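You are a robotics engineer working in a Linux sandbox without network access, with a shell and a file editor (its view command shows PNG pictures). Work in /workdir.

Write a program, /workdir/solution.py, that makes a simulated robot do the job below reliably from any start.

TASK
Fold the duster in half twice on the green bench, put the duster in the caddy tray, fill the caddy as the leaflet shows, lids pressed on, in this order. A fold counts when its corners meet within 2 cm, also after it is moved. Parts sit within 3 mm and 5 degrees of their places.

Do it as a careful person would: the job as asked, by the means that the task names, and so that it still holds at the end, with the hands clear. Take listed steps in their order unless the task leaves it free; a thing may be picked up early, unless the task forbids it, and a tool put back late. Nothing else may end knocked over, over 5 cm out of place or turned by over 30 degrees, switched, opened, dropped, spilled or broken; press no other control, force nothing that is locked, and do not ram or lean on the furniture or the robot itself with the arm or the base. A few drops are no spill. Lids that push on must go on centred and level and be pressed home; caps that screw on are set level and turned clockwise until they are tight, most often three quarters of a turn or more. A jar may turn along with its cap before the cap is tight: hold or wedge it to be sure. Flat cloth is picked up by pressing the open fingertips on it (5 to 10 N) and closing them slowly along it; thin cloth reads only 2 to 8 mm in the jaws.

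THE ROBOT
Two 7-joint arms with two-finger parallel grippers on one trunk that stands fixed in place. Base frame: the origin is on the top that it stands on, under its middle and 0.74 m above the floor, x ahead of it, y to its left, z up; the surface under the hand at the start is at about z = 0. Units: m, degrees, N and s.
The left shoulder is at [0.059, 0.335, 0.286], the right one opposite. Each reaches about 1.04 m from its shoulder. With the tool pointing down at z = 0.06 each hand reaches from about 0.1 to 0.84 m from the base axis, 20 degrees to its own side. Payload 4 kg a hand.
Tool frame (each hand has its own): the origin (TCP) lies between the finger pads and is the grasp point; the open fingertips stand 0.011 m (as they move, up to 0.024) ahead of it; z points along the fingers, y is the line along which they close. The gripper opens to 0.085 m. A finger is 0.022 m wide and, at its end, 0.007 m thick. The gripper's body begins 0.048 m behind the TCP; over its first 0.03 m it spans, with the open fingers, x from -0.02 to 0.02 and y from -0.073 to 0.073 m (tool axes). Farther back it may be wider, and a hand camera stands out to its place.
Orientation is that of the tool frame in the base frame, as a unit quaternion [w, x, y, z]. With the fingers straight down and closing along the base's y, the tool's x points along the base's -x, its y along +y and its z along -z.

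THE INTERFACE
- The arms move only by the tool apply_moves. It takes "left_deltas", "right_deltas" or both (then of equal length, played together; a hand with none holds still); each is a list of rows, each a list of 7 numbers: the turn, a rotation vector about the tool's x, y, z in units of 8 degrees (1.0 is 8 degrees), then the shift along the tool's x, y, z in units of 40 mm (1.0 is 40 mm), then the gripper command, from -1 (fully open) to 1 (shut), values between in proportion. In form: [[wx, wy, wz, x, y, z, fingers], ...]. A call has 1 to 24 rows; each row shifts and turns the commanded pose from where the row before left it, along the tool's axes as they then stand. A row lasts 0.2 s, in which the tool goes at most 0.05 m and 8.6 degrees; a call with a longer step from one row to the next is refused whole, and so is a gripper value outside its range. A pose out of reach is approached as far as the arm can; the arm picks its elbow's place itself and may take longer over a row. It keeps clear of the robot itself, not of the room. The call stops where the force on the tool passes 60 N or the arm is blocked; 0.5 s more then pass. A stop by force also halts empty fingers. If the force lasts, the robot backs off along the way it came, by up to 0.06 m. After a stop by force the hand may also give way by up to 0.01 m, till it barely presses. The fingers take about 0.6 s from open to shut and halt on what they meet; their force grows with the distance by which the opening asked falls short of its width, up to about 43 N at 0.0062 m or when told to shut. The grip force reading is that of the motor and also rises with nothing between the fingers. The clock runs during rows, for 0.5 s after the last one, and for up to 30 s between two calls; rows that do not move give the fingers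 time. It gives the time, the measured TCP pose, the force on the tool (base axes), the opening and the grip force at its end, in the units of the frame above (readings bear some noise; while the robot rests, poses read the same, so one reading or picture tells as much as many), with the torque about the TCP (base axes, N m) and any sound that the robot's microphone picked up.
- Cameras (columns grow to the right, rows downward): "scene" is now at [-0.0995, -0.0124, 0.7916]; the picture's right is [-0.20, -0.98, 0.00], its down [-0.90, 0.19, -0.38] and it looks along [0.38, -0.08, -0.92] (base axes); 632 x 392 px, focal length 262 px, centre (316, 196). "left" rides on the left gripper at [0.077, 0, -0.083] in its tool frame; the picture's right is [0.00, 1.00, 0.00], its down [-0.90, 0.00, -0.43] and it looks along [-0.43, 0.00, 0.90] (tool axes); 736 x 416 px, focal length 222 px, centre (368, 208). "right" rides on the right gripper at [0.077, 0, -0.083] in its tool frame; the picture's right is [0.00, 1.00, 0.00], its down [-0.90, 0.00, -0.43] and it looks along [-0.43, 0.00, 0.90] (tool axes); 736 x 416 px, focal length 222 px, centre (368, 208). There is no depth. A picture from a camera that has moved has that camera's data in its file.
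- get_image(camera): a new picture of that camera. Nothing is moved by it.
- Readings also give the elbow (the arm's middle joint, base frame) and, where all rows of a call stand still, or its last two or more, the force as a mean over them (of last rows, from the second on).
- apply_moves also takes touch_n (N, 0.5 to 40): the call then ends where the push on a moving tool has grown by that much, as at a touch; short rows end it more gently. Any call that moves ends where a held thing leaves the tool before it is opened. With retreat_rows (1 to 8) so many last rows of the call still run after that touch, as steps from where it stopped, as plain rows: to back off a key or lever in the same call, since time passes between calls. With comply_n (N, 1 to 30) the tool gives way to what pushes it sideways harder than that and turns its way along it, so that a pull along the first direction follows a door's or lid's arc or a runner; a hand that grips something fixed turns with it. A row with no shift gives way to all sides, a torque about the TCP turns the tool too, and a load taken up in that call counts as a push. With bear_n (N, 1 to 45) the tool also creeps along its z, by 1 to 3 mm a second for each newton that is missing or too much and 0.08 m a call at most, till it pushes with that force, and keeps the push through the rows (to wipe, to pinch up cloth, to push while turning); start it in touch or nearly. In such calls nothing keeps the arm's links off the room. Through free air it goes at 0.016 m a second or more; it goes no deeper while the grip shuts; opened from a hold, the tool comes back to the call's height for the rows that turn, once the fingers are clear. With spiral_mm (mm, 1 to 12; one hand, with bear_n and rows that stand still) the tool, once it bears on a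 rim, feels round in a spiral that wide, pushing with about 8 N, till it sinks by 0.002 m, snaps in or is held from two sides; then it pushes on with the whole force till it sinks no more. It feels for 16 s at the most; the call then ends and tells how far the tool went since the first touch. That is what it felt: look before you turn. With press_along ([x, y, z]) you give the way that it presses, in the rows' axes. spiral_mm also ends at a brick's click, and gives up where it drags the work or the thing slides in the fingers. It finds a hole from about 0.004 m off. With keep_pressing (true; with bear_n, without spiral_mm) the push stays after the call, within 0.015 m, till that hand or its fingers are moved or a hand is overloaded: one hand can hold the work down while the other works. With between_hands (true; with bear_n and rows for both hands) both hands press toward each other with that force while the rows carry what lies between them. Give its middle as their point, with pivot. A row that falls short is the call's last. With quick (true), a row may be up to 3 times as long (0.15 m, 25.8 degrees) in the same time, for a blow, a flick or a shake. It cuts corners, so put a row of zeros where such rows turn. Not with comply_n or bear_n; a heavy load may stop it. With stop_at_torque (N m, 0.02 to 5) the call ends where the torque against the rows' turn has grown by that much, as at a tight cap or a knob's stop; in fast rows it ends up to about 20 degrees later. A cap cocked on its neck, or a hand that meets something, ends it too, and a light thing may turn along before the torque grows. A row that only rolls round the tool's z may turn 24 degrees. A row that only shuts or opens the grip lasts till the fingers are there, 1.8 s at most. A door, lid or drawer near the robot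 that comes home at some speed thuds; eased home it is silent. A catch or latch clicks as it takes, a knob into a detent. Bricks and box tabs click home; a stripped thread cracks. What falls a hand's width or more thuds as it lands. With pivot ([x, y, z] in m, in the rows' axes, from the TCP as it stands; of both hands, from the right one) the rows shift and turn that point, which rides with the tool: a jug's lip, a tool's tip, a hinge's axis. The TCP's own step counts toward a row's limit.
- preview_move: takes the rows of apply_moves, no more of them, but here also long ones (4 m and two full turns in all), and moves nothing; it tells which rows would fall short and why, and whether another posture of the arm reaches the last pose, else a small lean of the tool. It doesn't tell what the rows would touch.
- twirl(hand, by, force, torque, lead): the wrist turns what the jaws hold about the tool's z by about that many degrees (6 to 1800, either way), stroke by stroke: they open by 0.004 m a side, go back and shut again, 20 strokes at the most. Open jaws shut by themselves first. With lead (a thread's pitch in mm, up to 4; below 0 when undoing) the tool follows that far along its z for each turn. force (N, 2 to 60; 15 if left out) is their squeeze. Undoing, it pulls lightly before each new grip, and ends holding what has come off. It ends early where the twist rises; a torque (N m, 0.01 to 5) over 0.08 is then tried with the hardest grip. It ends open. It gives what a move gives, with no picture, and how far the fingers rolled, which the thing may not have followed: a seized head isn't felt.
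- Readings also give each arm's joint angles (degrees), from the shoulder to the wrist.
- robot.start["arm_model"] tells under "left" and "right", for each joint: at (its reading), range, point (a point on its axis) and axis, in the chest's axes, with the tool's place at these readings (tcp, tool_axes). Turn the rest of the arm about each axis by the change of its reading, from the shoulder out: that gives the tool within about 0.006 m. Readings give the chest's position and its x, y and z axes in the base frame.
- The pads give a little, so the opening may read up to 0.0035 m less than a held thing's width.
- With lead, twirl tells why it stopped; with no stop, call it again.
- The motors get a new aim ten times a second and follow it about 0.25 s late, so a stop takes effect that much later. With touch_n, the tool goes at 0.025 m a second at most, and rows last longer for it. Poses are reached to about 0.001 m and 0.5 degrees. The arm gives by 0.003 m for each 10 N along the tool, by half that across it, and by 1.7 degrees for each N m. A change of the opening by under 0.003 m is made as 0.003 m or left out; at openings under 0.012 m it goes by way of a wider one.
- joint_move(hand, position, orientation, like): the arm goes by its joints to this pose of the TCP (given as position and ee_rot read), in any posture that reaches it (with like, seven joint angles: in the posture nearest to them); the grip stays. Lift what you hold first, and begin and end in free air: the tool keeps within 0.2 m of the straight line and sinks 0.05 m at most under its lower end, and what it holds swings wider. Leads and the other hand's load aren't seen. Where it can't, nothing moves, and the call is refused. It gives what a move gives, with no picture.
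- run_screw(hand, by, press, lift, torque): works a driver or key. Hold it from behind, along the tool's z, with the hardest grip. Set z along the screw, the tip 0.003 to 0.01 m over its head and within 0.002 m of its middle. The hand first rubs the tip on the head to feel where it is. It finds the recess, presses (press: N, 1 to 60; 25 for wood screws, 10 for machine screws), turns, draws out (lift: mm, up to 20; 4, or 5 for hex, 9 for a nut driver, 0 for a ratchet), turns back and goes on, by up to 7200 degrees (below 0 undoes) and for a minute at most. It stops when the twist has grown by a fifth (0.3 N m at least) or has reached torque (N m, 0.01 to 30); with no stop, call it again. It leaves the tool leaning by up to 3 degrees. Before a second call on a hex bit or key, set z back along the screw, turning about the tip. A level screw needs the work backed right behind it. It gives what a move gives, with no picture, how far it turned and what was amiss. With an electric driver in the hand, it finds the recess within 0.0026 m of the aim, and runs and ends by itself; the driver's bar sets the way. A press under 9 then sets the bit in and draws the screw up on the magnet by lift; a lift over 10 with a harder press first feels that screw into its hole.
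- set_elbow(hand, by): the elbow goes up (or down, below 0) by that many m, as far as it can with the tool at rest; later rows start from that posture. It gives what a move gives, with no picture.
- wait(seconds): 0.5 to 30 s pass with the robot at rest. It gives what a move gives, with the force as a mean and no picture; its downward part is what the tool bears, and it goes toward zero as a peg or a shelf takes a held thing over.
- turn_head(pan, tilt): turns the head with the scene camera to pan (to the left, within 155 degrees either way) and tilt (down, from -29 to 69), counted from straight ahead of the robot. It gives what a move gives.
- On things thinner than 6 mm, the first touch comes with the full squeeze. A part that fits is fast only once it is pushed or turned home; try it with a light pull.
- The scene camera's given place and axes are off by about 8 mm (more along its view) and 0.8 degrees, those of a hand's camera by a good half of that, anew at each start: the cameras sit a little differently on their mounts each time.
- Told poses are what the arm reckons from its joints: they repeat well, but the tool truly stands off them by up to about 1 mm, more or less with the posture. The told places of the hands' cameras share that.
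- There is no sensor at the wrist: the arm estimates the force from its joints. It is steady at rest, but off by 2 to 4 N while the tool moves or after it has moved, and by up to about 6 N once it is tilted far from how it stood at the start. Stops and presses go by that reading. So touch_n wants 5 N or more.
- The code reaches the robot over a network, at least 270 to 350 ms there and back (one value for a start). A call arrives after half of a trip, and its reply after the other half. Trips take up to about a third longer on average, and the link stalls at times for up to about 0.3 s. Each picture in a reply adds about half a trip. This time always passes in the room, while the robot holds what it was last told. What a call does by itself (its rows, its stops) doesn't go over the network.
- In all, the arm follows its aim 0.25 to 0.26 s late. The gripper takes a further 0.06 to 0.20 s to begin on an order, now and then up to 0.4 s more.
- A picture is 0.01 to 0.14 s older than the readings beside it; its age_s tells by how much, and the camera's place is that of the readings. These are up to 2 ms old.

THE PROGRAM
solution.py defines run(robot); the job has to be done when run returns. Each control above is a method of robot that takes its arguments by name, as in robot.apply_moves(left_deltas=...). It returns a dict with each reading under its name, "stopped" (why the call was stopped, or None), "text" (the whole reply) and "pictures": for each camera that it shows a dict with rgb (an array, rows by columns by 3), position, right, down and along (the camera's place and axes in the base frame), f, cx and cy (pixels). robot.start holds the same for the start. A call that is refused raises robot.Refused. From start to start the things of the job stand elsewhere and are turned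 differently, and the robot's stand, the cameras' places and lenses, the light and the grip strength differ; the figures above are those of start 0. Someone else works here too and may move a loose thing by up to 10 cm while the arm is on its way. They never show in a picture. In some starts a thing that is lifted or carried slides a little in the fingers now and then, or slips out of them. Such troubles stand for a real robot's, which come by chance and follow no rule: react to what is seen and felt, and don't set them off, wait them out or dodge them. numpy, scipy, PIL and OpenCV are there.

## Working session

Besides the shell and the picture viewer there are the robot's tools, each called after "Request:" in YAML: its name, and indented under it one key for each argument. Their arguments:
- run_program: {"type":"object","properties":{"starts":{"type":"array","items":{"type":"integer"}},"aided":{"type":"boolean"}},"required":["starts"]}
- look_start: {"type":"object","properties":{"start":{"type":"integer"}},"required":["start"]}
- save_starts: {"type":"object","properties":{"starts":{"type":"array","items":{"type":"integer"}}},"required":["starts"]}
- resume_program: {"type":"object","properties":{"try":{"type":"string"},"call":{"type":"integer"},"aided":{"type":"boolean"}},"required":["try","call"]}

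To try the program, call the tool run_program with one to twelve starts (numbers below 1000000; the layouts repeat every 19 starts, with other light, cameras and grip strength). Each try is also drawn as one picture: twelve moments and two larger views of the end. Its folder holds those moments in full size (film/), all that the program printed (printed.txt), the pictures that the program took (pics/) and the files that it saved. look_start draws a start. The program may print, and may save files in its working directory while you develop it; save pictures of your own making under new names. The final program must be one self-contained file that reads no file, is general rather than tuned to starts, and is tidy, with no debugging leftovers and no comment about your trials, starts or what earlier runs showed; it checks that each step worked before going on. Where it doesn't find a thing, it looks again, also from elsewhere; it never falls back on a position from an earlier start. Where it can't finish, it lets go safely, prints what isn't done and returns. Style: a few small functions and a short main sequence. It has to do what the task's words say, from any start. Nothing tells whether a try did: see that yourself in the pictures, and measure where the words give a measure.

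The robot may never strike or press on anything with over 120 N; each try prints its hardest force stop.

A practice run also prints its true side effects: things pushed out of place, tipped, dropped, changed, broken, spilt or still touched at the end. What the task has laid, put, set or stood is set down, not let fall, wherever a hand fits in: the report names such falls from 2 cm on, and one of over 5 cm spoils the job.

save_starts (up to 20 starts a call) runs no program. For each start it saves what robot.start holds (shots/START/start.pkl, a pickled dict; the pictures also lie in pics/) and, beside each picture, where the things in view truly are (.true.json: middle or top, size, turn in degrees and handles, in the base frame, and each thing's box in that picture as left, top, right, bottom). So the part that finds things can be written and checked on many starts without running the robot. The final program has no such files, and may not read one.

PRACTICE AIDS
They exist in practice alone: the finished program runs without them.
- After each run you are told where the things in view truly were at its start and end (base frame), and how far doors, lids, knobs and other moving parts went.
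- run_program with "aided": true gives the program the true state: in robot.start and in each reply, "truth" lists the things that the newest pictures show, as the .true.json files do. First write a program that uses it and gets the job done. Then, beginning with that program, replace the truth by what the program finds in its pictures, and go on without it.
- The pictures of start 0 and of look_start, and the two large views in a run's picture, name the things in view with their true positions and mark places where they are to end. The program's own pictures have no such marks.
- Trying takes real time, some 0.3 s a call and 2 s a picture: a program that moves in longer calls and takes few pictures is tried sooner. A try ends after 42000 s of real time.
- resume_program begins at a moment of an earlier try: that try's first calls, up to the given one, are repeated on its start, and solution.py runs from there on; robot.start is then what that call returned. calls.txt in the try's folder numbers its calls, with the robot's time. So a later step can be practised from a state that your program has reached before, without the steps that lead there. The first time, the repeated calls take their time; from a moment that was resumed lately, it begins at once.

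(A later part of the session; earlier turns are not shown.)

```bash
cd /workdir && grep -n "def take_both_layers" -A 32 dev/fallback_110.py; cat src/80_cloth_see.py; cat src/90_main.py; cat dev/exp40.py dev/exp41.py
```

```text
1923:def take_both_layers(rig, grips):
1924-    """Pinch the doubled duster at its crease and tip that up, so that both layers rise as one ridge for the other hand.
1925-
1926-    That hand closes without pressing, which would shift the layers against each other."""
1927-    left, right = (apply(grips[hand], Z * fingertip(0)) for hand in HANDS)
1928-    tipped = about(right, spun(20, unit(np.cross(left - right, Z)))) @ grips["right"]
1929-    rig.glide({"left": [shifted(grips["left"], 0.05 * Z)]}, 0.05)
1930-    shut_on(rig, ["right"], on_top(rig, ["right"], 7))
1931-    rig.glide({"right": [shifted(tipped, 0.015 * Z)]}, 0.05)
1932-    for opening, height in ((0.034, 0.009), (0.042, 0.007), (0.055, 0.004)):
1933-        with suppress(Slipped):
1934-            rig.jaws({"left": opening})
1935-            rig.glide({"left": [shifted(grips["left"], height * Z)]}, 0.05)
1936-            rig.jaws({"left": 0}, 10)
1937-            rig.play({"left": [[0] * 6 + [1]]})
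1938-            if rig.width("left") > 0.0028:
1939-                return carry(rig, stepped(grips, 0.02 * Z), 0.05)
1940-    raise Trouble("the fingers do not hold both layers of the duster")
1941-
1942-
1943-def fold_again(rig, view):
1944-    """Fold the doubled duster across."""
1945-    ends = (view.quad + np.roll(view.quad, -1, axis=0))[np.argsort(view.size)[2:]] / 2
1946-    ends, end = ends[np.argsort(ends @ view.folds().sum(axis=0))], beside(rig, (rig.room.board[0, 3] + 0.39) / 2, 0.31)
1947-    grips, up, down, off = halving(rig, ends + np.outer([-0.025, 0.012], unit(ends[0] - ends[1])), end, 88)
1948-    come_down(rig, view, grips, up + down + off, 0.045)
1949-    take_both_layers(rig, grips)
1950-    lay(rig, up, down, off)
1951-    return end + 0.06 * heading(170)
1952-
1953-
1954-def stow(rig, view):
1955-    """Draw the folded duster into the tray by the corner at which all its layers are joined."""


# ---------------------------------------------------------------- seeing the duster

SIDE = 0.292
CELL = 0.001


@dataclass
class Corner:
    """A corner of the duster's outline, with the directions of the two sides that leave it."""
    point: np.ndarray
    sides: np.ndarray
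    hemmed: bool = False

    def sides_by(self, direction):
        """Its sides, first the hem that runs more nearly in this direction."""
        return self.sides[np.argsort(-self.sides @ direction)] if self.hemmed else self.sides


def redness(rgb):
    """How much of the hem's colour there is; nothing for any mix of yellow and green."""
    return rgb @ np.float32([1.67, -2.4, 1.15]) / (rgb[..., 0] + 0.15)


def meeting(points, directions):
    """The points at which two lines come closest to each other."""
    along = np.linalg.lstsq(directions.T * [1, -1], points[1] - points[0], rcond=None)[0]
    return points + along[:, None] * directions


def right_angles(picture):
    """The places at which two straight hems meet squarely, as if they lay a little above the bench."""
    hem = (redness(cv2.GaussianBlur(picture.rgb, (0, 0), 0.7)) > 0.25) & (picture.free > 0)
    for ring in cv2.findContours(hem.astype(np.uint8), cv2.RETR_LIST, cv2.CHAIN_APPROX_NONE)[0]:
        ring = picture.on_level(ring[:, 0], 0.03)
        middles, ends = (np.array([np.roll(ring, k, axis=0), np.roll(ring, -k, axis=0)]) - ring for k in (12, 24))
        spread, straight = angle_between(*ends), angle_between(middles, ends).max(axis=0) < 14
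        tips = (spread == ndimage.minimum_filter1d(spread, 25, mode="wrap")) & (np.cross(*ends)[:, 2] < 0)
        for i in np.flatnonzero(tips & straight & (np.abs(spread - 82) < 36)):
            yield Corner(ring[i], unit(ends[:, i]), True)


def raised_corners(pictures):
    """The true corners of the duster that any two of these pictures show standing clear of the bench."""
    sightings = [(picture.camera[:3, 3], corner) for picture in pictures for corner in right_angles(picture)]
    for (eye, a), (other_eye, b) in itertools.combinations(sightings, 2):
        tips = meeting(np.array([eye, other_eye]), np.array([a.point - eye, b.point - other_eye]))
        if norm(tips[0] - tips[1]) < 0.003 and 0.015 < tips[0, 2] < 0.08 and angle_between(a.sides, b.sides).max() < 30:
            yield Corner(tips.mean(axis=0), unit(a.sides + b.sides), True)


class TopView:
    """The duster seen from straight above. What is not at the given height shifts between pictures and drops out."""

    def __init__(self, pictures, middle, reach=0.3, height=0.002, within=lambda points: True):
        steps = np.arange(-reach, reach, CELL)
        self.origin = level(middle, height) - [reach, reach, 0]
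        grid = level(middle, height) + np.stack(np.meshgrid(steps, steps, [0], indexing="ij"), -1)[:, :, 0]
        pixels = [p.project(grid) for p in pictures]
        seen = np.array([grown(p.free, -2)[p.cells(px)] for p, px in zip(pictures, pixels)])
        rgb = np.array([sample(cv2.GaussianBlur(p.rgb, (0, 0), 0.5), px) for p, px in zip(pictures, pixels)])
        warmth = np.where(seen, (np.maximum(rgb[..., 0], 1.22 * rgb[..., 1]) + 0.04) / (rgb[..., 2] + 0.04), 9).min(axis=0)
        beside = ndimage.minimum_filter(cv2.blur(warmth, (5, 5)), 13)
        warm = (warmth > np.minimum(1.15 + 0.72 * beside, 2.45)) & grown(grown(warmth > 2.45, -2), 7) & seen.any(axis=0)
        found = blobs(grown(grown(warm & within(grid), -1), 1), 600)
        if not found:
            raise Trouble("the duster is not in view")
        self.mask = ndimage.binary_fill_holes(grown(grown(found[0], 4), -4))
        self.whole = np.pad(seen.any(axis=0)[3:-3, 3:-3], 3)[grown(self.mask, 3)].all()
        self.seen = seen.any(axis=0)
        self.flat_hem = np.where(seen, redness(rgb), 1).min(axis=0)
        self.any_hem = np.where(seen, redness(rgb), 0).max(axis=0)
        self.light = np.where(seen, rgb[..., 1] / np.median(rgb[:, self.mask, 1], axis=1)[:, None, None], 9).min(axis=0)
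        self.middle = self.points(np.argwhere(self.mask)).mean(axis=0)
        self.area = self.mask.sum() * (CELL / SIDE) ** 2    # as a share of the flat duster's
        self.heaped, self.open = self.area < 0.35, self.area > 0.6
        ring = max(cv2.findContours(self.mask.astype(np.uint8), cv2.RETR_EXTERNAL, cv2.CHAIN_APPROX_NONE)[0], key=len)
        ring = ndimage.gaussian_filter1d(self.points(ring[:, 0, ::-1]), 1.5, axis=0, mode="wrap")
        run = np.r_[0, np.cumsum(norm(np.diff(ring, axis=0)))]
        self.outline = np.transpose([np.interp(np.arange(0, run[-1], CELL), run, column) for column in ring.T])

    def points(self, cells):
        return self.origin + np.c_[cells * CELL, np.zeros(len(cells))]

    def at(self, image, points):
        return sample(image, (points - self.origin)[..., 1::-1] / CELL)

    def corner(self, i, near, far):
        """Where the outline's stretches from near to far cells before and after its point i meet."""
        ends = self.outline[(i + np.array([[near, far], [-near, -far]])) % len(self.outline)]
        sides = unit(ends[:, 1] - ends[:, 0])
        return Corner(meeting(ends[:, 0], sides)[0], sides)

    def corner_towards(self, direction):
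        return self.corner(np.argmax(self.outline @ direction), 14, 45)

    @cached_property
    def corners(self):
        """The outline's right-angled corners. A hemmed one is a true corner of the cloth that lies flat on the bench."""
        steps = unit(self.outline - np.roll(self.outline, 12, axis=0))
        bend = np.cross(steps, np.roll(steps, -12, axis=0))[:, 2]
        corners = []
        for i in np.flatnonzero((bend > 0.75) & (bend == ndimage.maximum_filter1d(bend, 25, mode="wrap"))):
            corner = self.corner(i, 5, 19)
            along, depth = np.meshgrid(np.arange(0.005, 0.02, 0.002), np.arange(0.001, 0.006, 0.001))
            hem = [self.at(self.flat_hem, corner.point + along[..., None] * a + depth[..., None] * b).max(axis=0).mean()
                   for a, b in (corner.sides, corner.sides[::-1])]
            hemmed = self.hemmed_at(corner.point) if self.open else min(hem) > max(0.22, 0.65 * max(hem))
            if abs(angle_between(*corner.sides) - 95) < 18 and norm(corner.point - self.outline[i]) < 0.006:
                corners.append(replace(corner, hemmed=hemmed))
        return corners

    @cached_property
    def quad(self):
        """Where four straight sides fitted to the outline meet: near right, near left, far left and far right."""
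        centre, _, angle = cv2.minAreaRect(np.float32(self.outline[:, :2] / CELL))
        local = ((self.outline - level(centre) * CELL) @ turn(Z, (angle + 45) % 90 - 45))[:, :2]
        local /= local.max(axis=0)
        lines = []
        for k, sign in ((1, -1), (0, -1), (1, 1), (0, 1)):
            side = self.outline[(sign * local[:, k] > np.abs(local[:, 1 - k])) & (np.abs(local[:, 1 - k]) < 0.85)]
            dx, dy, x, y = cv2.fitLine(np.float32(side[:, :2] / CELL), cv2.DIST_HUBER, 0, 0.01, 0.01).ravel()
            lines.append(np.cross((x, y, 1), (dx, dy, 0)))
        meetings = np.cross(lines, np.roll(lines, -1, axis=0))
        return meetings / meetings[:, 2:] * [CELL, CELL, 0]

    @property
    def size(self):
        """The lengths of the near, left, far and right side."""
        return norm(np.roll(self.quad, -1, axis=0) - self.quad)

    @property
    def skew(self):
        """By how much the diagonals differ."""
        return np.ptp(norm(self.quad[:2] - self.quad[2:]))

    @property
    def waviness(self):
        """How far the outline strays from the straight sides, away from the corners."""
        ends = np.roll(self.quad, -1, axis=0)
        off = np.abs(np.cross(unit(ends - self.quad), self.outline[:, None] - ends)[..., 2]).min(axis=1)
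        return off[norm(self.outline[:, None] - self.quad).min(axis=1) > 0.03].max(initial=0)

    @cached_property
    def hem_depth(self):
        """How far inside the outline a hem lies at most."""
        depth = ndimage.distance_transform_edt(self.mask)[self.any_hem > 0.25]
        return np.sort(np.r_[np.zeros(20), depth])[-20] * CELL

    @cached_property
    def rim(self):
        """For each millimetre of the outline its outward normal, and whether it shows a hem."""
        normals = np.cross(unit(np.roll(self.outline, -4, axis=0) - np.roll(self.outline, 4, axis=0)), Z)
        hem = np.max([self.at(self.any_hem, self.outline - inset * normals) for inset in np.arange(-0.002, 0.008, 0.001)], axis=0)
        return normals, hem > 0.2

    def hemmed_at(self, point):
        return np.roll(self.rim[1], 19 - np.argmin(norm(self.outline - point)))[:39].mean() > 0.88

    def folds(self):
        """The normals of those parts of the outline that show no hem."""
        return self.rim[0][~self.rim[1]]

    def slack(self, corner):
        """By how much the distances from a corner to the other true corners fall short of those in a flat duster."""
        spans = np.array([norm(other.point - corner.point) for other in self.corners if other.hemmed and other is not corner])
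        return np.maximum(SIDE * np.sqrt(1 + (spans > 1.1 * SIDE)) - spans, 0).sum() * corner.hemmed

    @property
    def flaws(self):
        """2 if a corner is missing, 1 if the duster is only creased or pulled out of square, 0 if it lies quite flat."""
        return 2 if sum(corner.hemmed for corner in self.corners) < 4 else int(self.area < 0.988 or self.skew > 0.005)

    @property
    def tucked_under(self):
        """Whether the duster lies open, with folds in its outline but no flap on top."""
        return bool(self.open and self.hem_depth < 0.02 and len(self.folds()) > 25)

    def tucks(self):
        """For each corner that lies under the open duster: the nearest point of its fold, the way out, and the fold's length."""
        seen = np.array([c.point for c in self.corners if c.hemmed])
        if not self.open or self.hem_depth > 0.02 or len(seen) < 2:
            return
        quarters = np.round([(bearing(p - self.middle) - bearing(seen[0] - self.middle)) / 90 for p in seen]).astype(int) % 4
        square = np.array([heading(90 * k) for k in range(4)]) * SIDE / np.sqrt(2)
        model, found = square[quarters] - square[quarters].mean(axis=0), seen - seen.mean(axis=0)
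        square = square @ turn(Z, bearing((np.sum(model * found), np.cross(model, found)[:, 2].sum()))).T
        places = square + (seen - square[quarters]).mean(axis=0)
        if norm(places[quarters] - seen).max() < 0.02:
            for k in set(range(4)) - set(quarters):
                fold = self.outline[np.argmin(norm(self.outline - places[k]))]
                if 0.005 < norm(places[k] - fold) < 0.045:
                    yield fold, unit(places[k] - fold + 0.05 * square[k]), CELL * np.sum(norm(self.outline[~self.rim[1]] - fold) < 0.03)

    def hem_ends(self):
        """Where straight stretches of hem begin along the outline, as if the cloth had corners there."""
        normals, hemmed = self.rim
        for sign in (1, -1):
            ahead = (np.arange(len(hemmed))[:, None] + sign * np.arange(40)) % len(hemmed)
            outward = unit(normals[ahead].sum(axis=1))
            straight = (hemmed[ahead] & (angle_between(normals[ahead], outward[:, None]) < 35)).mean(axis=1) > 0.85
            for i in np.flatnonzero(straight & ~np.roll(straight, sign)):
                for j in ahead[i, [16, 36]]:
                    yield Corner(self.outline[j], np.array([sign * np.cross(Z, outward[j]), -outward[j]]))

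    def one_hem(self, a, b):
        """Whether the outline runs as one hem, fairly straight, between these two of its points."""
        i, j = sorted(np.argmin(norm(self.outline - point)) for point in (a, b))
        between = min(self.rim[1][i:j], np.r_[self.rim[1][j:], self.rim[1][:i]], key=len)
        return between.mean() > 0.8 and norm(a - b) > 0.85 * CELL * len(between)

    def plain(self, corner, along, inward):
        """Whether the cloth shows no other edge or fold where a pinch beside a corner would take it."""
        depths = np.arange(0.014, 0.07, 0.002)[:, None]
        patch = corner.point + depths * inward + np.arange(0.014, 0.03, 0.002)[:, None, None] * along
        beyond = corner.point + depths * inward - (0.005 + 0.25 * depths) * along
        shading = self.at(self.light, patch).mean(axis=0)
        return (self.at(self.mask, patch).min() > 0.5 and self.at(self.any_hem, patch).max() < 0.25
                and np.abs(shading[3:] - shading[:-3]).max() < 0.07 and not (corner.hemmed and self.at(self.mask, beyond).any()))

    def flat_from(self, edge, sides):
        """Whether a whole edge lies flat, and the sides that leave it in these directions do so to beyond their middles."""
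        along, inward, steps = unit(edge[1] - edge[0]), unit(sides.sum(axis=0)), np.linspace(0, 1, 60)[:, None]

        def border(image, inset):
            a, b = edge + inset * (inward + [along, -along])
            return self.at(image, np.concatenate([a + 0.165 * steps * sides[0], b + 0.165 * steps * sides[1], a + steps * (b - a)]))

        hem = np.max([border(self.any_hem, inset) for inset in np.arange(-0.003, 0.009, 0.001)], axis=0)
        shading = self.at(self.light, edge[0] + steps * (edge[1] - edge[0]) + np.arange(0.012, 0.11, 0.002)[:, None, None] * inward)
        return (abs(norm(edge[1] - edge[0]) - SIDE) < 0.012 and np.abs(angle_between(sides, along) - 90).max() < 7
                and border(self.mask, 0.008).min() > 0.5 > border(self.mask, -0.008).max() and np.mean(hem > 0.2) > 0.92
                and np.median(np.abs(shading[3:] - shading[:-3]).max(axis=0)) < 0.14)

    @cached_property
    def middle_line(self):
        """The ends of the line for the first fold, if one half of the duster lies flat; else None."""
        for edge, other in (self.quad[[[2, 3], [1, 0]]], self.quad[[[1, 0], [2, 3]]]):
            if self.flat_from(edge, unit(other - edge)):
                return edge + SIDE / 2 * unit(other - edge)
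        return None

    @cached_property
    def layers(self):
        """2 or 4 if the duster lies neatly folded once or twice; else None."""
        for layers, sizes in ((2, (1, 1, 2, 2)), (4, (1, 1, 1, 1))):
            if (self.waviness < 0.012 and self.hem_depth < 0.02
                    and np.abs(np.sort(self.size) - np.multiply(sizes, SIDE / 2) - 0.005).max() < 0.012):
                return layers
        return None


# ---------------------------------------------------------------- the job

def spot_caddy(rig):
    """Roughly where the caddy is, by the head's camera."""
    for pan in (None, -20, 20, -55, 55):
        if pan:
            rig.state = rig.robot.turn_head(pan=pan, tilt=66)
        with suppress(Trouble):
            return search_station([look(rig, "scene")], (0.42, -0.1, 0), 0.3, 0.012)
    raise Trouble("the caddy is not in view")


def take_bearings(rig, hand, doubt):
    """Look at the caddy from several sides, to learn where it is and how the hand's camera sits. Gives the pictures."""
    for lower in (0, 0.015, -0.02):
        pictures, tools = zip(*[(view(rig, hand, np.subtract(place, (0, 0, lower, 0, 0))), rig.tool(hand)) for place in SURVEY[hand]])
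        with suppress(Trouble):
            if doubt > 0.01:
                rig.room.caddy = search_station(pictures, rig.room.caddy[:3, 3], 0.04, 0.004)
            calibrate(rig, hand, pictures, tools, doubt)
            return pictures
    raise Trouble(f"the caddy is not clearly seen by the {hand} hand")


def look_round(rig):
    """Find the caddy, the leaflet and the parts. Gives where the duster is."""
    caddy = spot_caddy(rig)
    rig.room, rig.parts = Room(caddy, caddy), leaflet_parts()
    duster = spot_duster(rig)
    clear_of_shelf = (caddy[0, 3] + 0.02, 1, 1)
    rig.glide({h: [pose(np.minimum(level(rig.tool(h)[:3, 3], 0.24), clear_of_shelf), downward())] for h in HANDS})
    rig.travel("left", pose(beside(rig, 0.4, 0.5) + 0.2 * Z, downward(0, -15)))
    pictures = take_bearings(rig, "right", 0.02)
    find_leaflet(rig.room, pictures)
    survey(rig, rig.parts, pictures)
    stand_back(rig, -0.3)
    take_bearings(rig, "left", 0.0005)
    rig.travel("left", pose(level(duster, 0.25) - 0.06 * Y, downward(200, -15)))
    return duster


def fill_caddy(rig):
    """Put every part in its place, in the leaflet's order."""
    stand_aside(rig)
    survey(rig, rig.parts, views(rig, SURVEY[HAND]))
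    for part in rig.parts:
        fit_part(rig, part)
    let_go(rig, HAND)
    xnote(rig)


def run(robot):
    robot = Spy(robot)  #dev
    rig, left_to_do = Rig(robot), "fold the duster and put it in the tray, fill the caddy"
    try:
        do_duster(rig, look_round(rig))
        left_to_do = "fill the caddy"
        fill_caddy(rig)
        print("The duster lies folded in the tray and the caddy is filled.")
    except Trouble as trouble:
        log('END', trouble)
        put_down(rig)
        print(f"Not done: {left_to_do} ({trouble}).")
    except Exception: import traceback; log('CRASH', traceback.format_exc())  #dev
def resumed(robot,s):
    D=pickle.load(open(f'/workdir/dev/dumps/res_{s}.pkl','rb')); robot.start.setdefault('arm_model',D['model'])
    rig=Rig(Spy(robot)); rig.mount,rig.room,rig.white=D['mount'],Room(*D['room']),D['white']; V=TopView.__new__(TopView); V.__dict__.update(D['view'])
    return rig,V
def pins(rig,tag,grips):
    rig.robot.get_image(camera='left'); C,t=tc(rig); a,b=(apply(grips[h],Z*fingertip(0)) for h in HANDS); v=unit(level(a-b)); u=np.cross(v,Z)
    log('    #',tag,rig.robot.n,round(rig.robot.t),mm([rig.width(h)*10 for h in HANDS]),'u',mm((C-a)@u),'v',mm((C-a)@v),'z',mm(C[:,2]),'tip',mm(tips_of(rig)[:,2]*10))
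def second(rig,view):
    ends = (view.quad + np.roll(view.quad, -1, axis=0))[np.argsort(view.size)[2:]] / 2
    ends, end = ends[np.argsort(ends @ view.folds().sum(axis=0))], beside(rig, (rig.room.board[0, 3] + 0.39) / 2, 0.31)
    grips, up, down, off = halving(rig, ends + np.outer([-0.025, 0.012], unit(ends[0] - ends[1])), end, 88)
    low = {h: shifted(f, Z * (0.005 + 0.011 * abs(f[2, 0]))) for h, f in grips.items()}
    pins(rig,'start',grips)
    rig.jaws(dict.fromkeys(grips, .045))
    rig.glide({h: [low[h] @ pose(Z * (fingertip(0) - fingertip(.045)))] for h in grips}, 0.08)
    return grips,up,down,off,end
def run(robot):
    try: main(robot)
    except SystemExit: pass
    except Exception:
        import traceback; log('CRASH',traceback.format_exc())
def main(robot):
    rig,view=resumed(robot,514); grips,up,down,off,end=second(rig,view)
    take_both_layers(rig,grips); pins(rig,'lifted',grips)
    lay(rig,up,down,off); rig.robot.get_image(camera='left'); C,t=tc(rig); log('GAP',mm(norm(C[:,None]-C).max()),mm(C-C[2]*[1,1,0]))
```

```bash
cd /workdir && cat runs/110_start514/printed.txt | head -40; sed -n 1,80p dev/notes.py; ls runs | tail -70 | tr '\n' ' '
```

```text
duster: the fingers do not hold both layers of the duster; trying again
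duster: the fingers do not hold both layers of the duster; trying again
duster: the fingers do not hold both layers of the duster; trying again
Not done: fold the duster and put it in the tray, fill the caddy (the duster is not folded and in the tray).
STARTS={0: [0.4246, 0.1769, 0.2967], 1: [0.4418, 0.1262, 0.2593], 2: [0.4563, 0.056, 0.2677], 3: [0.4394, 0.1358, 0.2863], 4: [0.4511, 0.089, 0.2742], 5: [0.4522, 0.0832, 0.3067], 6: [0.3758, 0.0249, 0.2672], 7: [0.4154, 0.1979, 0.2984], 8: [0.3738, 0.0318, 0.3255], 9: [0.4453, 0.1134, 0.2506], 10: [0.5443, 0.2646, 0.2614], 11: [0.4461, 0.1124, 0.2299], 12: [0.5435, 0.009, 0.3041], 13: [0.4335, 0.1531, 0.2801], 14: [0.5361, 0.0898, 0.2304], 15: [0.3685, 0.0771, 0.3325], 16: [0.4225, 0.181, 0.3017], 17: [0.4461, 0.1124, 0.2301], 18: [0.5351, 0.0937, 0.2929]}
def which(rig): return min(STARTS,key=lambda s:norm(np.subtract(STARTS[s],rig.robot.start['left_position'])))
def mm(a): return str(np.round(np.array(a)*1000).astype(int).tolist()).replace(', ',',')
def tc(rig):
    t=true_things(rig,'duster') if rig.robot.truth else None
    return (np.array(t[0]['own_corners']),t[0]) if t else (None,None)
def cnote(rig,tag,hands,cam='left'):
    if not rig.robot.truth: return
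    rig.robot.get_image(camera=cam); C,t=tc(rig)
    if C is None: return
    log('   ',tag,rig.robot.n,[rig.width(h) for h in hands],mm(C-tips_of(rig,list(hands))[0]*[1,1,0]))
def vnote(rig,view):
    C,t=tc(rig); s=''; layers=view.layers
    if C is not None:
        D=norm(C[:,None]-C); s=f"open {t['lies_open']} "
        if layers==2: s+='GAP '+mm([np.sort(D[i])[1] for i in (1,3)])+' z'+mm(C[:,2])
        elif layers==4 or D.max()<.08: s+='GAP '+mm(D.max())+' '+mm(C-C[2]*[1,1,0])
        elif t['lies_open']>.8: s+=f'D{norm(C[0]-C[2])*1000:.0f}/{norm(C[1]-C[3])*1000:.0f} q{np.ptp(norm(view.quad[:2]-view.quad[2:]))*1000:.0f} a{view.area:.3f} off '+mm([norm((C-q)[:,:2]).min() for q in view.quad])+' z'+mm(C[:,2])+' '+''.join('h' if c.hemmed else '-' for c in view.corners)
        else: s+=' '.join(f"{np.argmin(norm(C-c.point))}{'h' if c.hemmed else '-'}{norm(C-c.point).min()*1000:.0f}" for c in view.corners)
    log('VIEW',rig.robot.n,'t',round(rig.robot.t),'L',layers,mm(view.middle[:2]-[0,rig.room.board[1,3]]),*([mm(view.size),'w',mm(view.waviness),'hem',mm(view.hem_depth)] if view.waviness<.03 else []),s)
def truth_of(rig,part,m):
    T=rig.robot.truth or []; T=T['things'] if isinstance(T,dict) else T
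    T=[t for t in T if t['name'].split()[-1]==part.name.split()[-1] and t['name'].split()[0] in('small','polish','shine') and ('bottle' not in part.name or part.name in t['name'])]
    return min(T,key=lambda t:norm(m-t['centre'])) if T else None
def note(rig,tag,part,frame,q,ref):
    m=part.middle(frame); T=truth_of(rig,part,m)
    log(' ',tag,rig.robot.n,'q',round(q,2),'d',((m-part.middle(ref))*1000).round(1),'ang',round(angle_between(frame[:3,2],ref[:3,2]),1),*(['true-est',((T['centre']-m)*1000).round(1),'tilt',T['tilt']] if T else []))
def xnote(rig):
    if not rig.robot.truth: return log('DONE',round(rig.robot.t))
    rig.robot.get_image(camera='scene'); T=rig.robot.truth; c=np.array([t for t in T if t['name']=='care caddy'][0]['centre']); out=[]
    for p in rig.parts:
        g=level(c)+p.middle(p.home); t=truth_of(rig,p,g); out.append(f"{norm(g-t['centre'])*1000:.0f}/{t['tilt']}" if t else '?')
    C,t=tc(rig); log('DONE',round(rig.robot.t),*out,*(['gap',mm(norm(C[:,None]-C).max()),mm(np.subtract(t['centre'],c))] if t else []))
def pnote(rig,part):
    if not rig.robot.truth: return
    if part.frame is None: return log('  est none',part.name)
    m=part.middle(part.frame); T=truth_of(rig,part,m)
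    log('  est',part.name,mm(m-rig.room.board[:3,3]),'tilt',round(angle_between(part.frame[:3,2],Z)),'dir',round(bearing(part.frame[:3,2])),*(['true-est',mm(T['centre']-m),T['tilt'],T['yaw']] if T else []))
def lower_middle(self, middle, inward):
    """The middle of the doubled duster's lower layer along its open edge. Where that layer juts out, the hems look wider."""
    depths, offset = np.arange(-0.012, 0.023, 0.0005), 0
    for along in np.outer([1, -1], np.cross(Z, inward)):
        lines = middle + np.outer(SIDE / 2 - depths, along) + np.arange(0.014, 0.04, 0.002)[:, None, None] * inward
        hem = self.at(self.any_hem + self.flat_hem, lines).mean(axis=0).clip(0.201) - 0.2
        offset += along * (np.average(depths, weights=hem) + 0.0005 * self.at(self.mask, lines).mean(axis=0).sum())
    return middle + np.clip(offset, -0.004, 0.004)
def hem_distances(picture, tips):
    """How far off the nearest hems lie to either side of the left one of two pinches. A pinch that takes too much of a layer draws its hem in."""
    along, steps = unit(level(tips[0] - tips[1])), np.arange(0.08, 0.16, 0.001)
    starts = level(tips[0], 0.004) - np.arange(0, 0.02, 0.004)[:, None, None] * along
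    strips = np.array([starts + np.outer(side * steps, np.cross(along, Z)) for side in (1, -1)])
    hem = redness(sample(picture.rgb, picture.project(strips))) > 0.25
    return np.median(steps[hem.argmax(axis=-1)], axis=1)
105_start241 105_start243 105_start247 105_start252 105_start253 105_start255 105_start256 105_start260 105_start262 106_start494 106_start495 106_start496 106_start498 106_start501 106_start503 106_start504 106_start506 106_start508 106_start510 106_start511 106_start512 107_start228 107_start234 107_start236 107_start238 107_start241 107_start242 107_start247 107_start253 107_start255 107_start257 107_start260 107_start261 108_start228 108_start238 108_start241 108_start247 108_start253 108_start257 108_start260 108_start261 109_start234 109_start236 109_start238 109_start242 109_start247 109_start253 109_start255 109_start257 109_start261 109_start272 109_start274 109_start280 110_start513 110_start514 110_start515 110_start516 110_start517 110_start518 110_start519 110_start520 110_start521 110_start522 110_start523 110_start524 111_start514 112_start514 113_start514 114_start514 115_start514 
```

```bash
cd /workdir && cat dev/useq.py dev/unrun.py dev/mk_res.py
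```

```text
# useq.py RUN_startS cols : top views of all overviews of an unaided run
from unrun import *
ns['log']=lambda *a:0
def overviews(R):
    F=R.files['left'][2:]; M=[json.load(open(f[:-3]+'json')) for f in F]; k=0
    while k<len(F)-1:
        if min(M[k]['position'][2],M[k+1]['position'][2])>.33 and R.num(F[k+1])-R.num(F[k])<5:
            P=[R.pic(F[k]),R.pic(F[k+1])]; mid=level((R.T['left'][:3,3]))*[1,0,0]+[.025,0,0]+Y*((P[0].camera@inv(CAM))[1,3]+(P[1].camera@inv(CAM))[1,3])/2
            try:
                V=TopView(P,mid); V=TopView(P,V.middle)
                if in_tray(R.rig,V.middle): V=TopView(P,V.middle,height=.022,within=lambda p:in_tray(R.rig,p))
                yield R.num(F[k]),V,P
            except Trouble: pass
            k+=2
        else: k+=1
def top(V,P,r=.2,n=200):
    st=np.linspace(r,-r,n); g=V.middle+np.stack(np.meshgrid(st,st,[0],indexing='ij'),-1)[:,:,0]
    ims=[sample(p.rgb,p.project(g)) for p in P]; fr=P[0].free[P[0].cells(P[0].project(g))]>0
    return np.ascontiguousarray((np.where(fr[...,None],ims[0],ims[1])*190).clip(0,255).astype(np.uint8)[...,::-1])
if __name__=='__main__':
    T=[]; cols=int(sys.argv[1]); only=os.environ.get('ONLY')
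    for run in sys.argv[2:]:
        R=Run(run)
        for n,V,P in overviews(R):
            try: L=V.layers
            except Exception: L='x'
            if only and not L: continue
            im=top(V,P,.17 if only else .2,1500//cols); cv2.putText(im,f'{run[-3:]}:{n} {V.area:.2f} L{L or ""}',(2,12),0,.42,(255,255,255),1); T.append(im)
            if L: print(run,n,L,mm(V.size),'wav',mm([V.waviness,V.hem_depth]))
    T+=[T[0]*0]*(-len(T)%cols); cv2.imwrite('/workdir/v/a.png',np.vstack([np.hstack(T[i:i+cols]) for i in range(0,len(T),cols)]))
# rebuild a rig from an unaided run's pictures
import os,sys,json,glob,cv2; sys.path.insert(0,'/workdir/dev')
from off import *
ns=load_src('/workdir/dev/notes.py'); globals().update({k:v for k,v in ns.items() if k[:2]!='__'})
ns.setdefault('EX',{}); EX=ns['EX']; ns['log']=lambda *a:print(*a); ns['pnote']=lambda *a:0
CAM=pose(CAMERA,np.transpose([[0,1,0],unit([-.902,0,-.4318]),unit([-.4318,0,.902])]))
class Run:
    def __init__(s,run):
        s.dir=glob.glob(f'/workdir/runs/{run}')[0]; st=int(s.dir.split('start')[1]); s.f=Fake(ns,st%19); s.rig=rig=Rig(s.f); s.T={}; s.W={'left':.085,'right':.085}
        rig.tool=lambda h:s.T[h]; rig.width=lambda h:s.W[h]
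        s.files={h:sorted((f for f in glob.glob(s.dir+f'/pics/*_{h}.png') if '/000_' not in f),key=s.num) for h in ('left','right','scene')}
        c=search_station([s.pic(s.files['scene'][0])],(0.42,-0.1,0),0.3,0.012); rig.room,rig.parts=Room(c,c),leaflet_parts()
        for h,n,d in (('right',5,.02),('left',2,.0005)):
            P,T=zip(*[(s.pic(f),s.T[h]) for f in s.files[h][:n]])
            if d>.01: rig.room.caddy=search_station(P,c[:3,3],.04,.004)
            calibrate(rig,h,P,T,d)
            if d>.01: find_leaflet(rig.room,P)
    def num(s,f): return int(os.path.basename(f).split('_')[0])
    def pic(s,f):
        h=f[:-4].split('_')[-1]; m=json.load(open(f[:-3]+'json')); m['rgb']=cv2.imread(f)[:,:,::-1]
        s.T.update({k:pose((0,0,50)) for k in HANDS})
        if h!='scene': s.T[h]=pose(m['position'],Rotation.from_matrix(np.transpose([m['right'],m['down'],m['along']])).as_matrix())@inv(CAM)
        return picture_of(s.rig,h,m)
from useq import *
run,n=sys.argv[1],int(sys.argv[2]); R=Run(run)
for k,V,P in overviews(R):
    if k==n: break
r=R.rig; pickle.dump(dict(mount=r.mount,room=(r.room.board,r.room.caddy,r.room.leaflet),white=r.white,view={k:v for k,v in V.__dict__.items() if k not in('corners',)},model=R.f.start['arm_model']),open(f'/workdir/dev/dumps/res_{run[-3:]}.pkl','wb')); print(k,V.size)
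```

```bash
cd /workdir && for f in runs/0[89]*/log.txt runs/10*/log.txt; do grep -H "^VIEW.* L 4 " $f | sed 's/runs\///; s/\/log.txt//' ; done | awk '{ split($8,a,","); gsub(/\]/,"",a[2]); if (a[2]+0<140) print "T",$1,$8,$9,$10,$11,$12,$13,$16,$17,$18; else print "B",$1,$8,$9,$10,$11,$12,$13,$16,$17,$18}' | tail -130
```

```text
(no output)
```

```bash
cd /workdir/dev && timeout 550 python3 useq.py 12 110_start514 2>&1 | tail -12
```

```text
110_start514 418 2 [293,149,296,148] wav [1,4]
110_start514 509 2 [150,288,145,286] wav [7,15]
110_start514 515 2 [150,288,145,287] wav [7,15]
110_start514 639 2 [156,294,143,294] wav [8,9]
110_start514 644 2 [156,294,142,294] wav [8,8]
110_start514 942 2 [296,146,298,147] wav [2,7]
110_start514 992 2 [143,292,144,294] wav [2,13]
110_start514 998 2 [143,292,144,295] wav [2,13]
```

View /workdir/v/a.png

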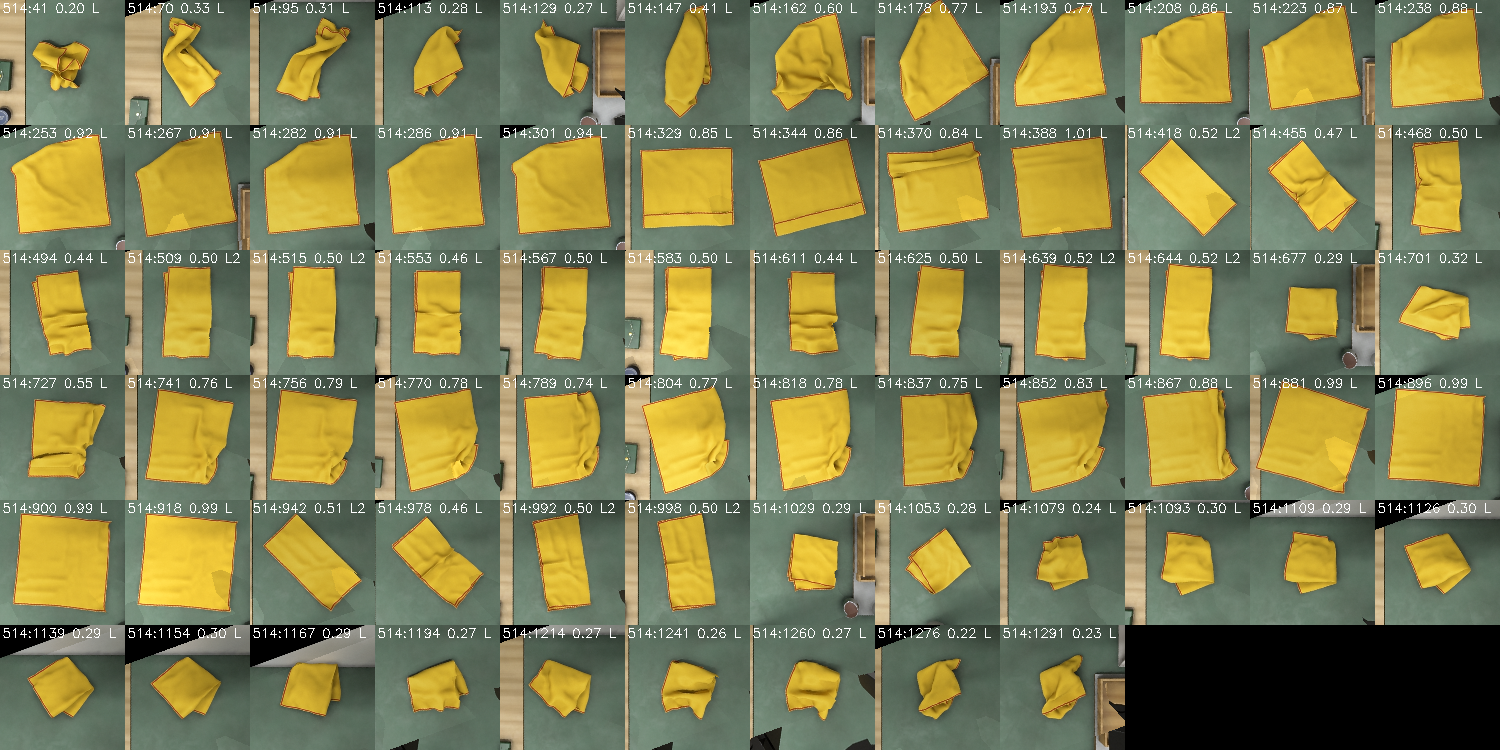

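```bash
cd /workdir && ls runs/106_start494/ ; grep -h "VIEW" runs/106_start49*/log.txt | grep "L 4" | head; ls runs/*/log.txt | wc -l
```

```text
calls.pkl
calls.txt
film
film.png
log.txt
pics
printed.txt
solution.py
[ 1005] VIEW 168 t 368 L 4 [350,318] [149,152,146,150] w 1 hem 4 open 0.26 GAP 12 [[1,3,5],[12,-1,1],[0,0,1],[2,0,3]]
[ 1189] VIEW 187 t 408 L 4 [414,83] [153,154,148,147] w 2 hem 9 open 0.27 GAP 10 [[2,-3,24],[9,2,19],[0,0,20],[1,-4,22]]
[ 1289] VIEW 200 t 438 L 4 [350,321] [150,150,144,151] w 1 hem 5 open 0.26 GAP 12 [[-2,9,5],[8,4,1],[0,0,2],[0,7,3]]
[ 1478] VIEW 219 t 480 L 4 [412,82] [148,154,148,148] w 2 hem 8 open 0.26 GAP 7 [[2,3,24],[6,4,19],[0,0,21],[0,2,22]]
553
```

```bash
cd /workdir && cat > /tmp/e.py <<'EOF'
import sys; sys.path.insert(0,'/workdir/dev')
from ed import *
swap('85_cloth', take_both_layers='''def take_both_layers(rig, grips):
    """Pinch the doubled duster at its crease, tip that up and draw it back until both layers rise as one ridge for the other hand.

    That hand closes without pressing, which would shift the layers against each other."""
    left, right = (apply(grips[hand], Z * fingertip(0)) for hand in HANDS)
    back = unit(right - left)
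    tipped = about(right, spun(20, np.cross(Z, back))) @ grips["right"]
    rig.glide({"left": [shifted(grips["left"], 0.05 * Z)]}, 0.05)
    shut_on(rig, ["right"], on_top(rig, ["right"], 7))
    for pull in np.arange(0, 0.022, 0.004):
        rig.glide({"right": [shifted(tipped, 0.015 * Z + pull * back)]}, 0.05)
        rig.jaws({"left": 0.034})
        if dent(look(rig, "left"), left + pull * back, -back) > 0.0018 or pull > 0.014:
            rig.glide({"left": [shifted(grips["left"], 0.009 * Z + pull * back)]}, 0.05)
            with suppress(Slipped):    # layers that shift between the fingers
                rig.jaws({"left": 0}, 10)
            rig.play({"left": [[0] * 6 + [1]]})
            log('ACT G' + mm([pull, rig.width('left') * 10, rig.width('right') * 10]))
            if rig.width("left") > 0.0027:
                return carry(rig, stepped(grips, 0.02 * Z + pull * back), 0.05)
            release(rig, stepped({"left": grips["left"]}, 0.05 * Z + pull * back))
    raise Trouble("the fingers do not hold both layers of the duster")
''')
EOF
python3 /tmp/e.py && bash dev/build.sh dev/notes.py dev/exp40.py dev/exp41.py && grep -n "def spun" -A4 src/10_geom.py; grep -n "def about" -A4 src/10_geom.py
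```

```text
DUPLICATES ['run']
60:def spun(degrees, axis=Z):
61-    return pose((0, 0, 0), turn(axis, degrees))
62-
63-
64-def about(point, motion):
64:def about(point, motion):
65-    return pose(point) @ motion @ pose(-point)
66-
67-
68-def apply(frame, points):
```

Request:
resume_program:
  try: "110_start514"
  call: 380
  aided: true

```text
start 514: the program ran to its end; ended at 914 s after 25 calls; force stops 0; side effects: none; picture: runs/116_start514/film.png
truly, at the start (base frame, m): duster middle [0.391, 0.361, 0.022], its own corners [[0.322, 0.299, 0.005], [0.308, 0.387, 0.001], [0.439, 0.337, 0.025], [0.438, 0.268, 0.001]], 20% lying open; green bench top [0.325, -0.135, 0.0], turned 90.0 degrees; caddy tray top [0.365, -0.078, 0.018], turned 90.0 degrees; small oil bottle middle [0.414, -0.489, 0.015], turned 2.0 degrees; small cleaner bottle middle [0.264, -0.383, 0.053], turned -104.0 degrees; small cream bottle middle [0.31, -0.395, 0.053], turned -90.0 degrees; polish tin middle [0.184, 0.043, 0.021], turned -31.0 degrees; polish tin middle [0.175, -0.051, 0.026], turned -46.0 degrees; shine brush middle [0.185, -0.407, 0.028], turned -102.0 degrees; polish knob middle [0.26, -0.432, 0.035], turned 76.0 degrees; polish lid middle [0.192, -0.315, 0.017], turned -172.0 degrees; polish lid middle [0.178, -0.169, 0.017], turned -65.0 degrees; caddy leaflet middle [0.593, -0.259, 0.133], turned -90.0 degrees; care caddy middle [0.365, -0.157, 0.026], turned -90.0 degrees; caddy board middle [0.315, -0.205, 0.006], turned -90.0 degrees
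truly, at the end (base frame, m): duster middle [0.319, 0.159, 0.007], its own corners [[0.227, 0.207, 0.005], [0.257, 0.242, 0.003], [0.265, 0.248, 0.003], [0.298, 0.228, 0.001]], 28% lying open; green bench top [0.325, -0.135, 0.0], turned 90.0 degrees; caddy tray top [0.365, -0.078, 0.018], turned 90.0 degrees; small cleaner bottle middle [0.264, -0.383, 0.053], turned -104.0 degrees; small cream bottle middle [0.31, -0.395, 0.053], turned -90.0 degrees; polish tin middle [0.184, 0.043, 0.021], turned -31.0 degrees; polish tin middle [0.175, -0.051, 0.026], turned -46.0 degrees; shine brush middle [0.185, -0.407, 0.028], turned -102.0 degrees; polish knob middle [0.26, -0.432, 0.035], turned 76.0 degrees; polish lid middle [0.192, -0.315, 0.017], turned -172.0 degrees; polish lid middle [0.178, -0.169, 0.017], turned -65.0 degrees; care caddy middle [0.365, -0.157, 0.026], turned -90.0 degrees; caddy board middle [0.315, -0.205, 0.006], turned -90.0 degrees; caddy leaflet middle [0.593, -0.259, 0.133], turned -90.0 degrees
truly, parts that move: brown mailer right inner wall turns from 90 (shut) to 0 (open) degrees: 0 at the start, 0 to 0 on the way, 0 at the end; brown mailer right wall top turns from 90 (shut) to 0 (open) degrees: 0 at the start, 0 to 0 on the way, 0 at the end; brown mailer right outer wall turns from 90 (shut) to 0 (open) degrees: -0 at the start, -0 to -0 on the way, -0 at the end; brown mailer right back ear turns from 90 (shut) to 0 (open) degrees: 0 at the start, 0 to 0 on the way, 0 at the end
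```

```bash
cd /workdir && cat runs/116_start514/log.txt; cat dev/strip.py; N=8 python3 dev/strip.py 3 116_start514; ls runs/116_start514/pics | tail -9
```

```text
[    0]   leans [4, 8]
[    1]     # start 1 0 [244,244] u [148,-147,-146,147] v [18,21,24,25] z [1,3,4,5] tip [557,564]
[   57]   shut 6 [(0.0052, 7)]
[   74] ACT dent6
[   85] ACT dent22
[  262] ACT G[4,44,32]
[  276]     # lifted 17 894 [44,32] u [141,-119,-117,137] v [4,21,22,7] z [1,4,5,5] tip [201,210]
[  318]     hung 20 [0.0028, 0.0032] [[-12,-9,9],[-17,25,42],[-16,33,50],[48,6,47]]
[  350]     laid 22 [0.0028, 0.0028] [[-152,-3,5],[-122,32,3],[-113,39,3],[-81,18,1]]
[  365] GAP 74 [[-38,-41,5],[-8,-6,3],[0,0,3],[33,-20,1]]
import sys,glob,cv2,numpy as np,os
fs=[f for d in sys.argv[2:] for f in sorted(glob.glob(f'/workdir/runs/{d}*/pics/*_{os.environ.get("CAM","left")}.png'),key=lambda f:int(os.path.basename(f).split('_')[0])) if '/000_' not in f][-int(os.environ.get('N',12)):]
x0,y0,x1,y1=eval(os.environ.get('BOX','218,130,518,330')); cols=int(sys.argv[1]); T=[]
for f in fs:
    im=cv2.imread(f)[y0:y1,x0:x1]; k=1500/cols/(x1-x0); im=cv2.resize(im,None,fx=k,fy=k,interpolation=cv2.INTER_CUBIC); cv2.putText(im,os.path.basename(f)[:4],(2,14),0,.5,(255,255,255),1); T.append(im)
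T+=[T[0]*0]*(-len(T)%cols); cv2.imwrite('/workdir/v/a.png',np.vstack([np.hstack(T[i:i+cols]) for i in range(0,len(T),cols)]))
440_left.png
446_left.json
446_left.png
449_left.json
449_left.png
451_left.json
451_left.png
454_left.json
454_left.png
```

View /workdir/v/a.png

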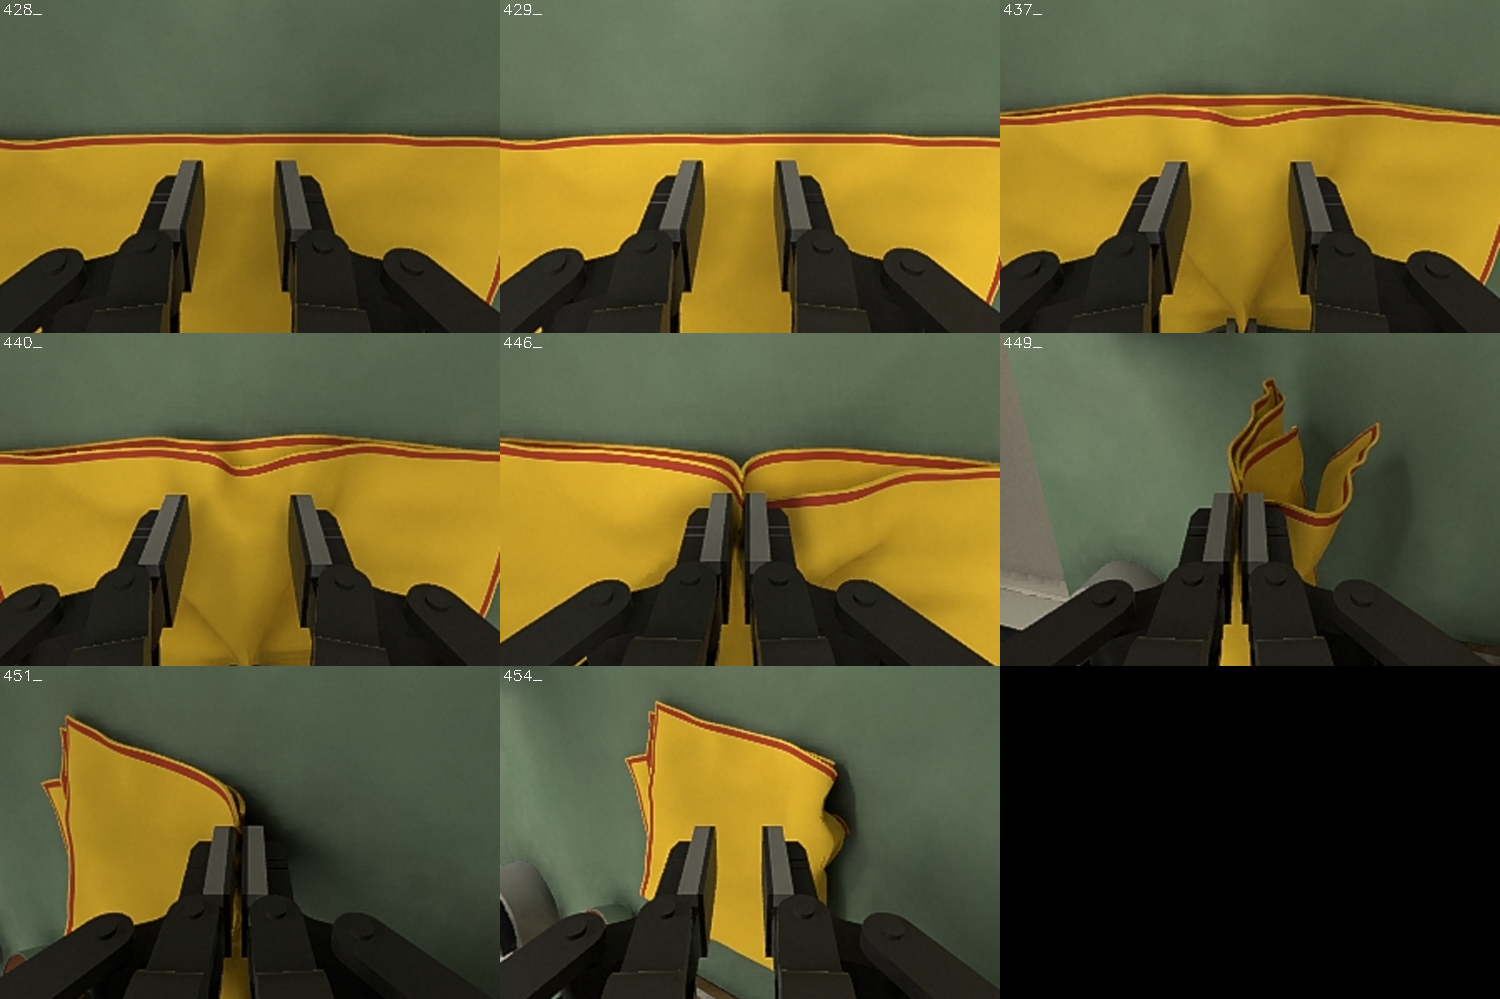

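```bash
cd /workdir && cat > dev/gaps.py <<'EOF'
import glob,re,collections,sys
B=collections.defaultdict(list); T=[]
for f in sorted(glob.glob('/workdir/runs/*/log.txt')):
    r=f.split('/')[-2]; prev=None; bg=None
    for l in open(f):
        m=re.search(r'VIEW \d+ t \d+ L (\w+) \[(-?\d+),(-?\d+)\]',l)
        if not m: continue
        g=re.search(r'GAP (\d+)',l); s=re.search(r'\] (\[\d+,\d+,\d+,\d+\]) w (\d+) hem (\d+)',l)
        if prev=='2' and m[1]!='2': B[r[:3]].append((g[1] if g else 'X')+('' if m[1]=='4' else '!')); bg=g and g[1]
        if int(m[3])<130 and g and s: T.append((int(s[3]),int(g[1]),m[1],s[1],bg,r))
        prev=m[1]
for r,v in B.items():
    if int(r)>=44: print(r,' '.join(v))
H=collections.defaultdict(list)
for t in T: H[t[0]].append(str(t[1])+('' if t[2]=='4' else '!'))
for h in sorted(H): print('hem',h,' '.join(sorted(H[h],key=lambda s:int(s.strip('!')))))
for t in T:
    if t[1]>17: print(t)
EOF
python3 dev/gaps.py
```

```text
047 17 15 14 41! 21 20
048 13 41! 13 14 27 36
049 15
050 15 29 13 19!
063 25 12 15 16 20 18 14 36!
064 28!
065 57!
066 24!
071 18 28! 27! 23 36! 30 11 31! 20 23 47 14
079 X! X! 15 14 X! 13 14 16 X! 12 X! X!
094 20 16 27 13 110 14
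097 11 22 12 32 28 14 11 15 18 13 19
101 12 22 18 24 12 15 36! 15 13 19! 26! 15
102 24 X! 21 7 11 34! 24! 13 14 31! 14 29!
105 49! 12 13 35! 11 13 12 14 15 18 X! 13
106 29! 33! 12 12 27! 12 17 17 14 26! 14 34!
107 X! X! X! X! X! 20 X! X! 16 X! X! X! X! X! X! 18
108 15 15 X! 16 14 26! 26
109 X! 15 14 X! 17 X! 16 X! X! 17 21 16 14 18
hem 8 7 7 8
hem 9 8 10 10 10 12 14
hem 10 9 9 11 11 11 11 12 13 14 20
hem 12 16 17
hem 13 11 14 21
hem 17 30!
hem 21 32!
hem 41 79!
(21, 32, 'None', '[165,156,149,148]', '22', '101_start248')
(10, 20, '4', '[154,156,149,152]', '18', '101_start250')
(13, 21, '4', '[157,162,147,148]', '24', '101_start251')
(41, 79, 'None', '[193,137,153,158]', '36', '101_start255')
(17, 30, 'None', '[166,162,147,145]', '26', '106_start510')
```

```bash
cd /workdir && cat > dev/exp42.py <<'EOF'
def main(robot):
    rig,view=resumed(robot,514); grips,up,down,off,end=second(rig,view)
    left, right = (apply(grips[hand], Z * fingertip(0)) for hand in HANDS)
    back = unit(right - left)
    tipped = about(right, spun(20, np.cross(Z, back))) @ grips["right"]
    rig.glide({"left": [shifted(grips["left"], 0.05 * Z)]}, 0.05)
    shut_on(rig, ["right"], on_top(rig, ["right"], 7)); pins(rig,'rshut',grips); rig.robot.get_image(camera='right')
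    rig.jaws({"left": 0.034})
    for pull in (0,.01):
        rig.glide({"right": [shifted(tipped, 0.015 * Z + pull * back)]}, 0.05); pins(rig,'pull',grips)
    dent(look(rig, "left"), left + pull * back, -back); rig.robot.get_image(camera='right')
    pull=.004
    rig.glide({"left": [shifted(grips["left"], 0.014 * Z + pull * back)]}, 0.05); pins(rig,'down',grips); log(mm(rig.tool('left')[:3,:3]))
    for o in (.02,.008,0):
        with suppress(Slipped): rig.jaws({"left": o}, 4)
        pins(rig,'o',grips)
    rig.play({"left": [[0] * 6 + [1]]})
    carry(rig, stepped(grips, 0.02 * Z + pull * back), 0.05); pins(rig,'lifted',grips)
    lay(rig,up,down,off); rig.robot.get_image(camera='left'); C,t=tc(rig); log('GAP',mm(norm(C[:,None]-C).max()),mm(C-C[2]*[1,1,0]))
EOF
bash dev/build.sh dev/notes.py dev/exp40.py dev/exp42.py
```

```text
DUPLICATES ['run']
```

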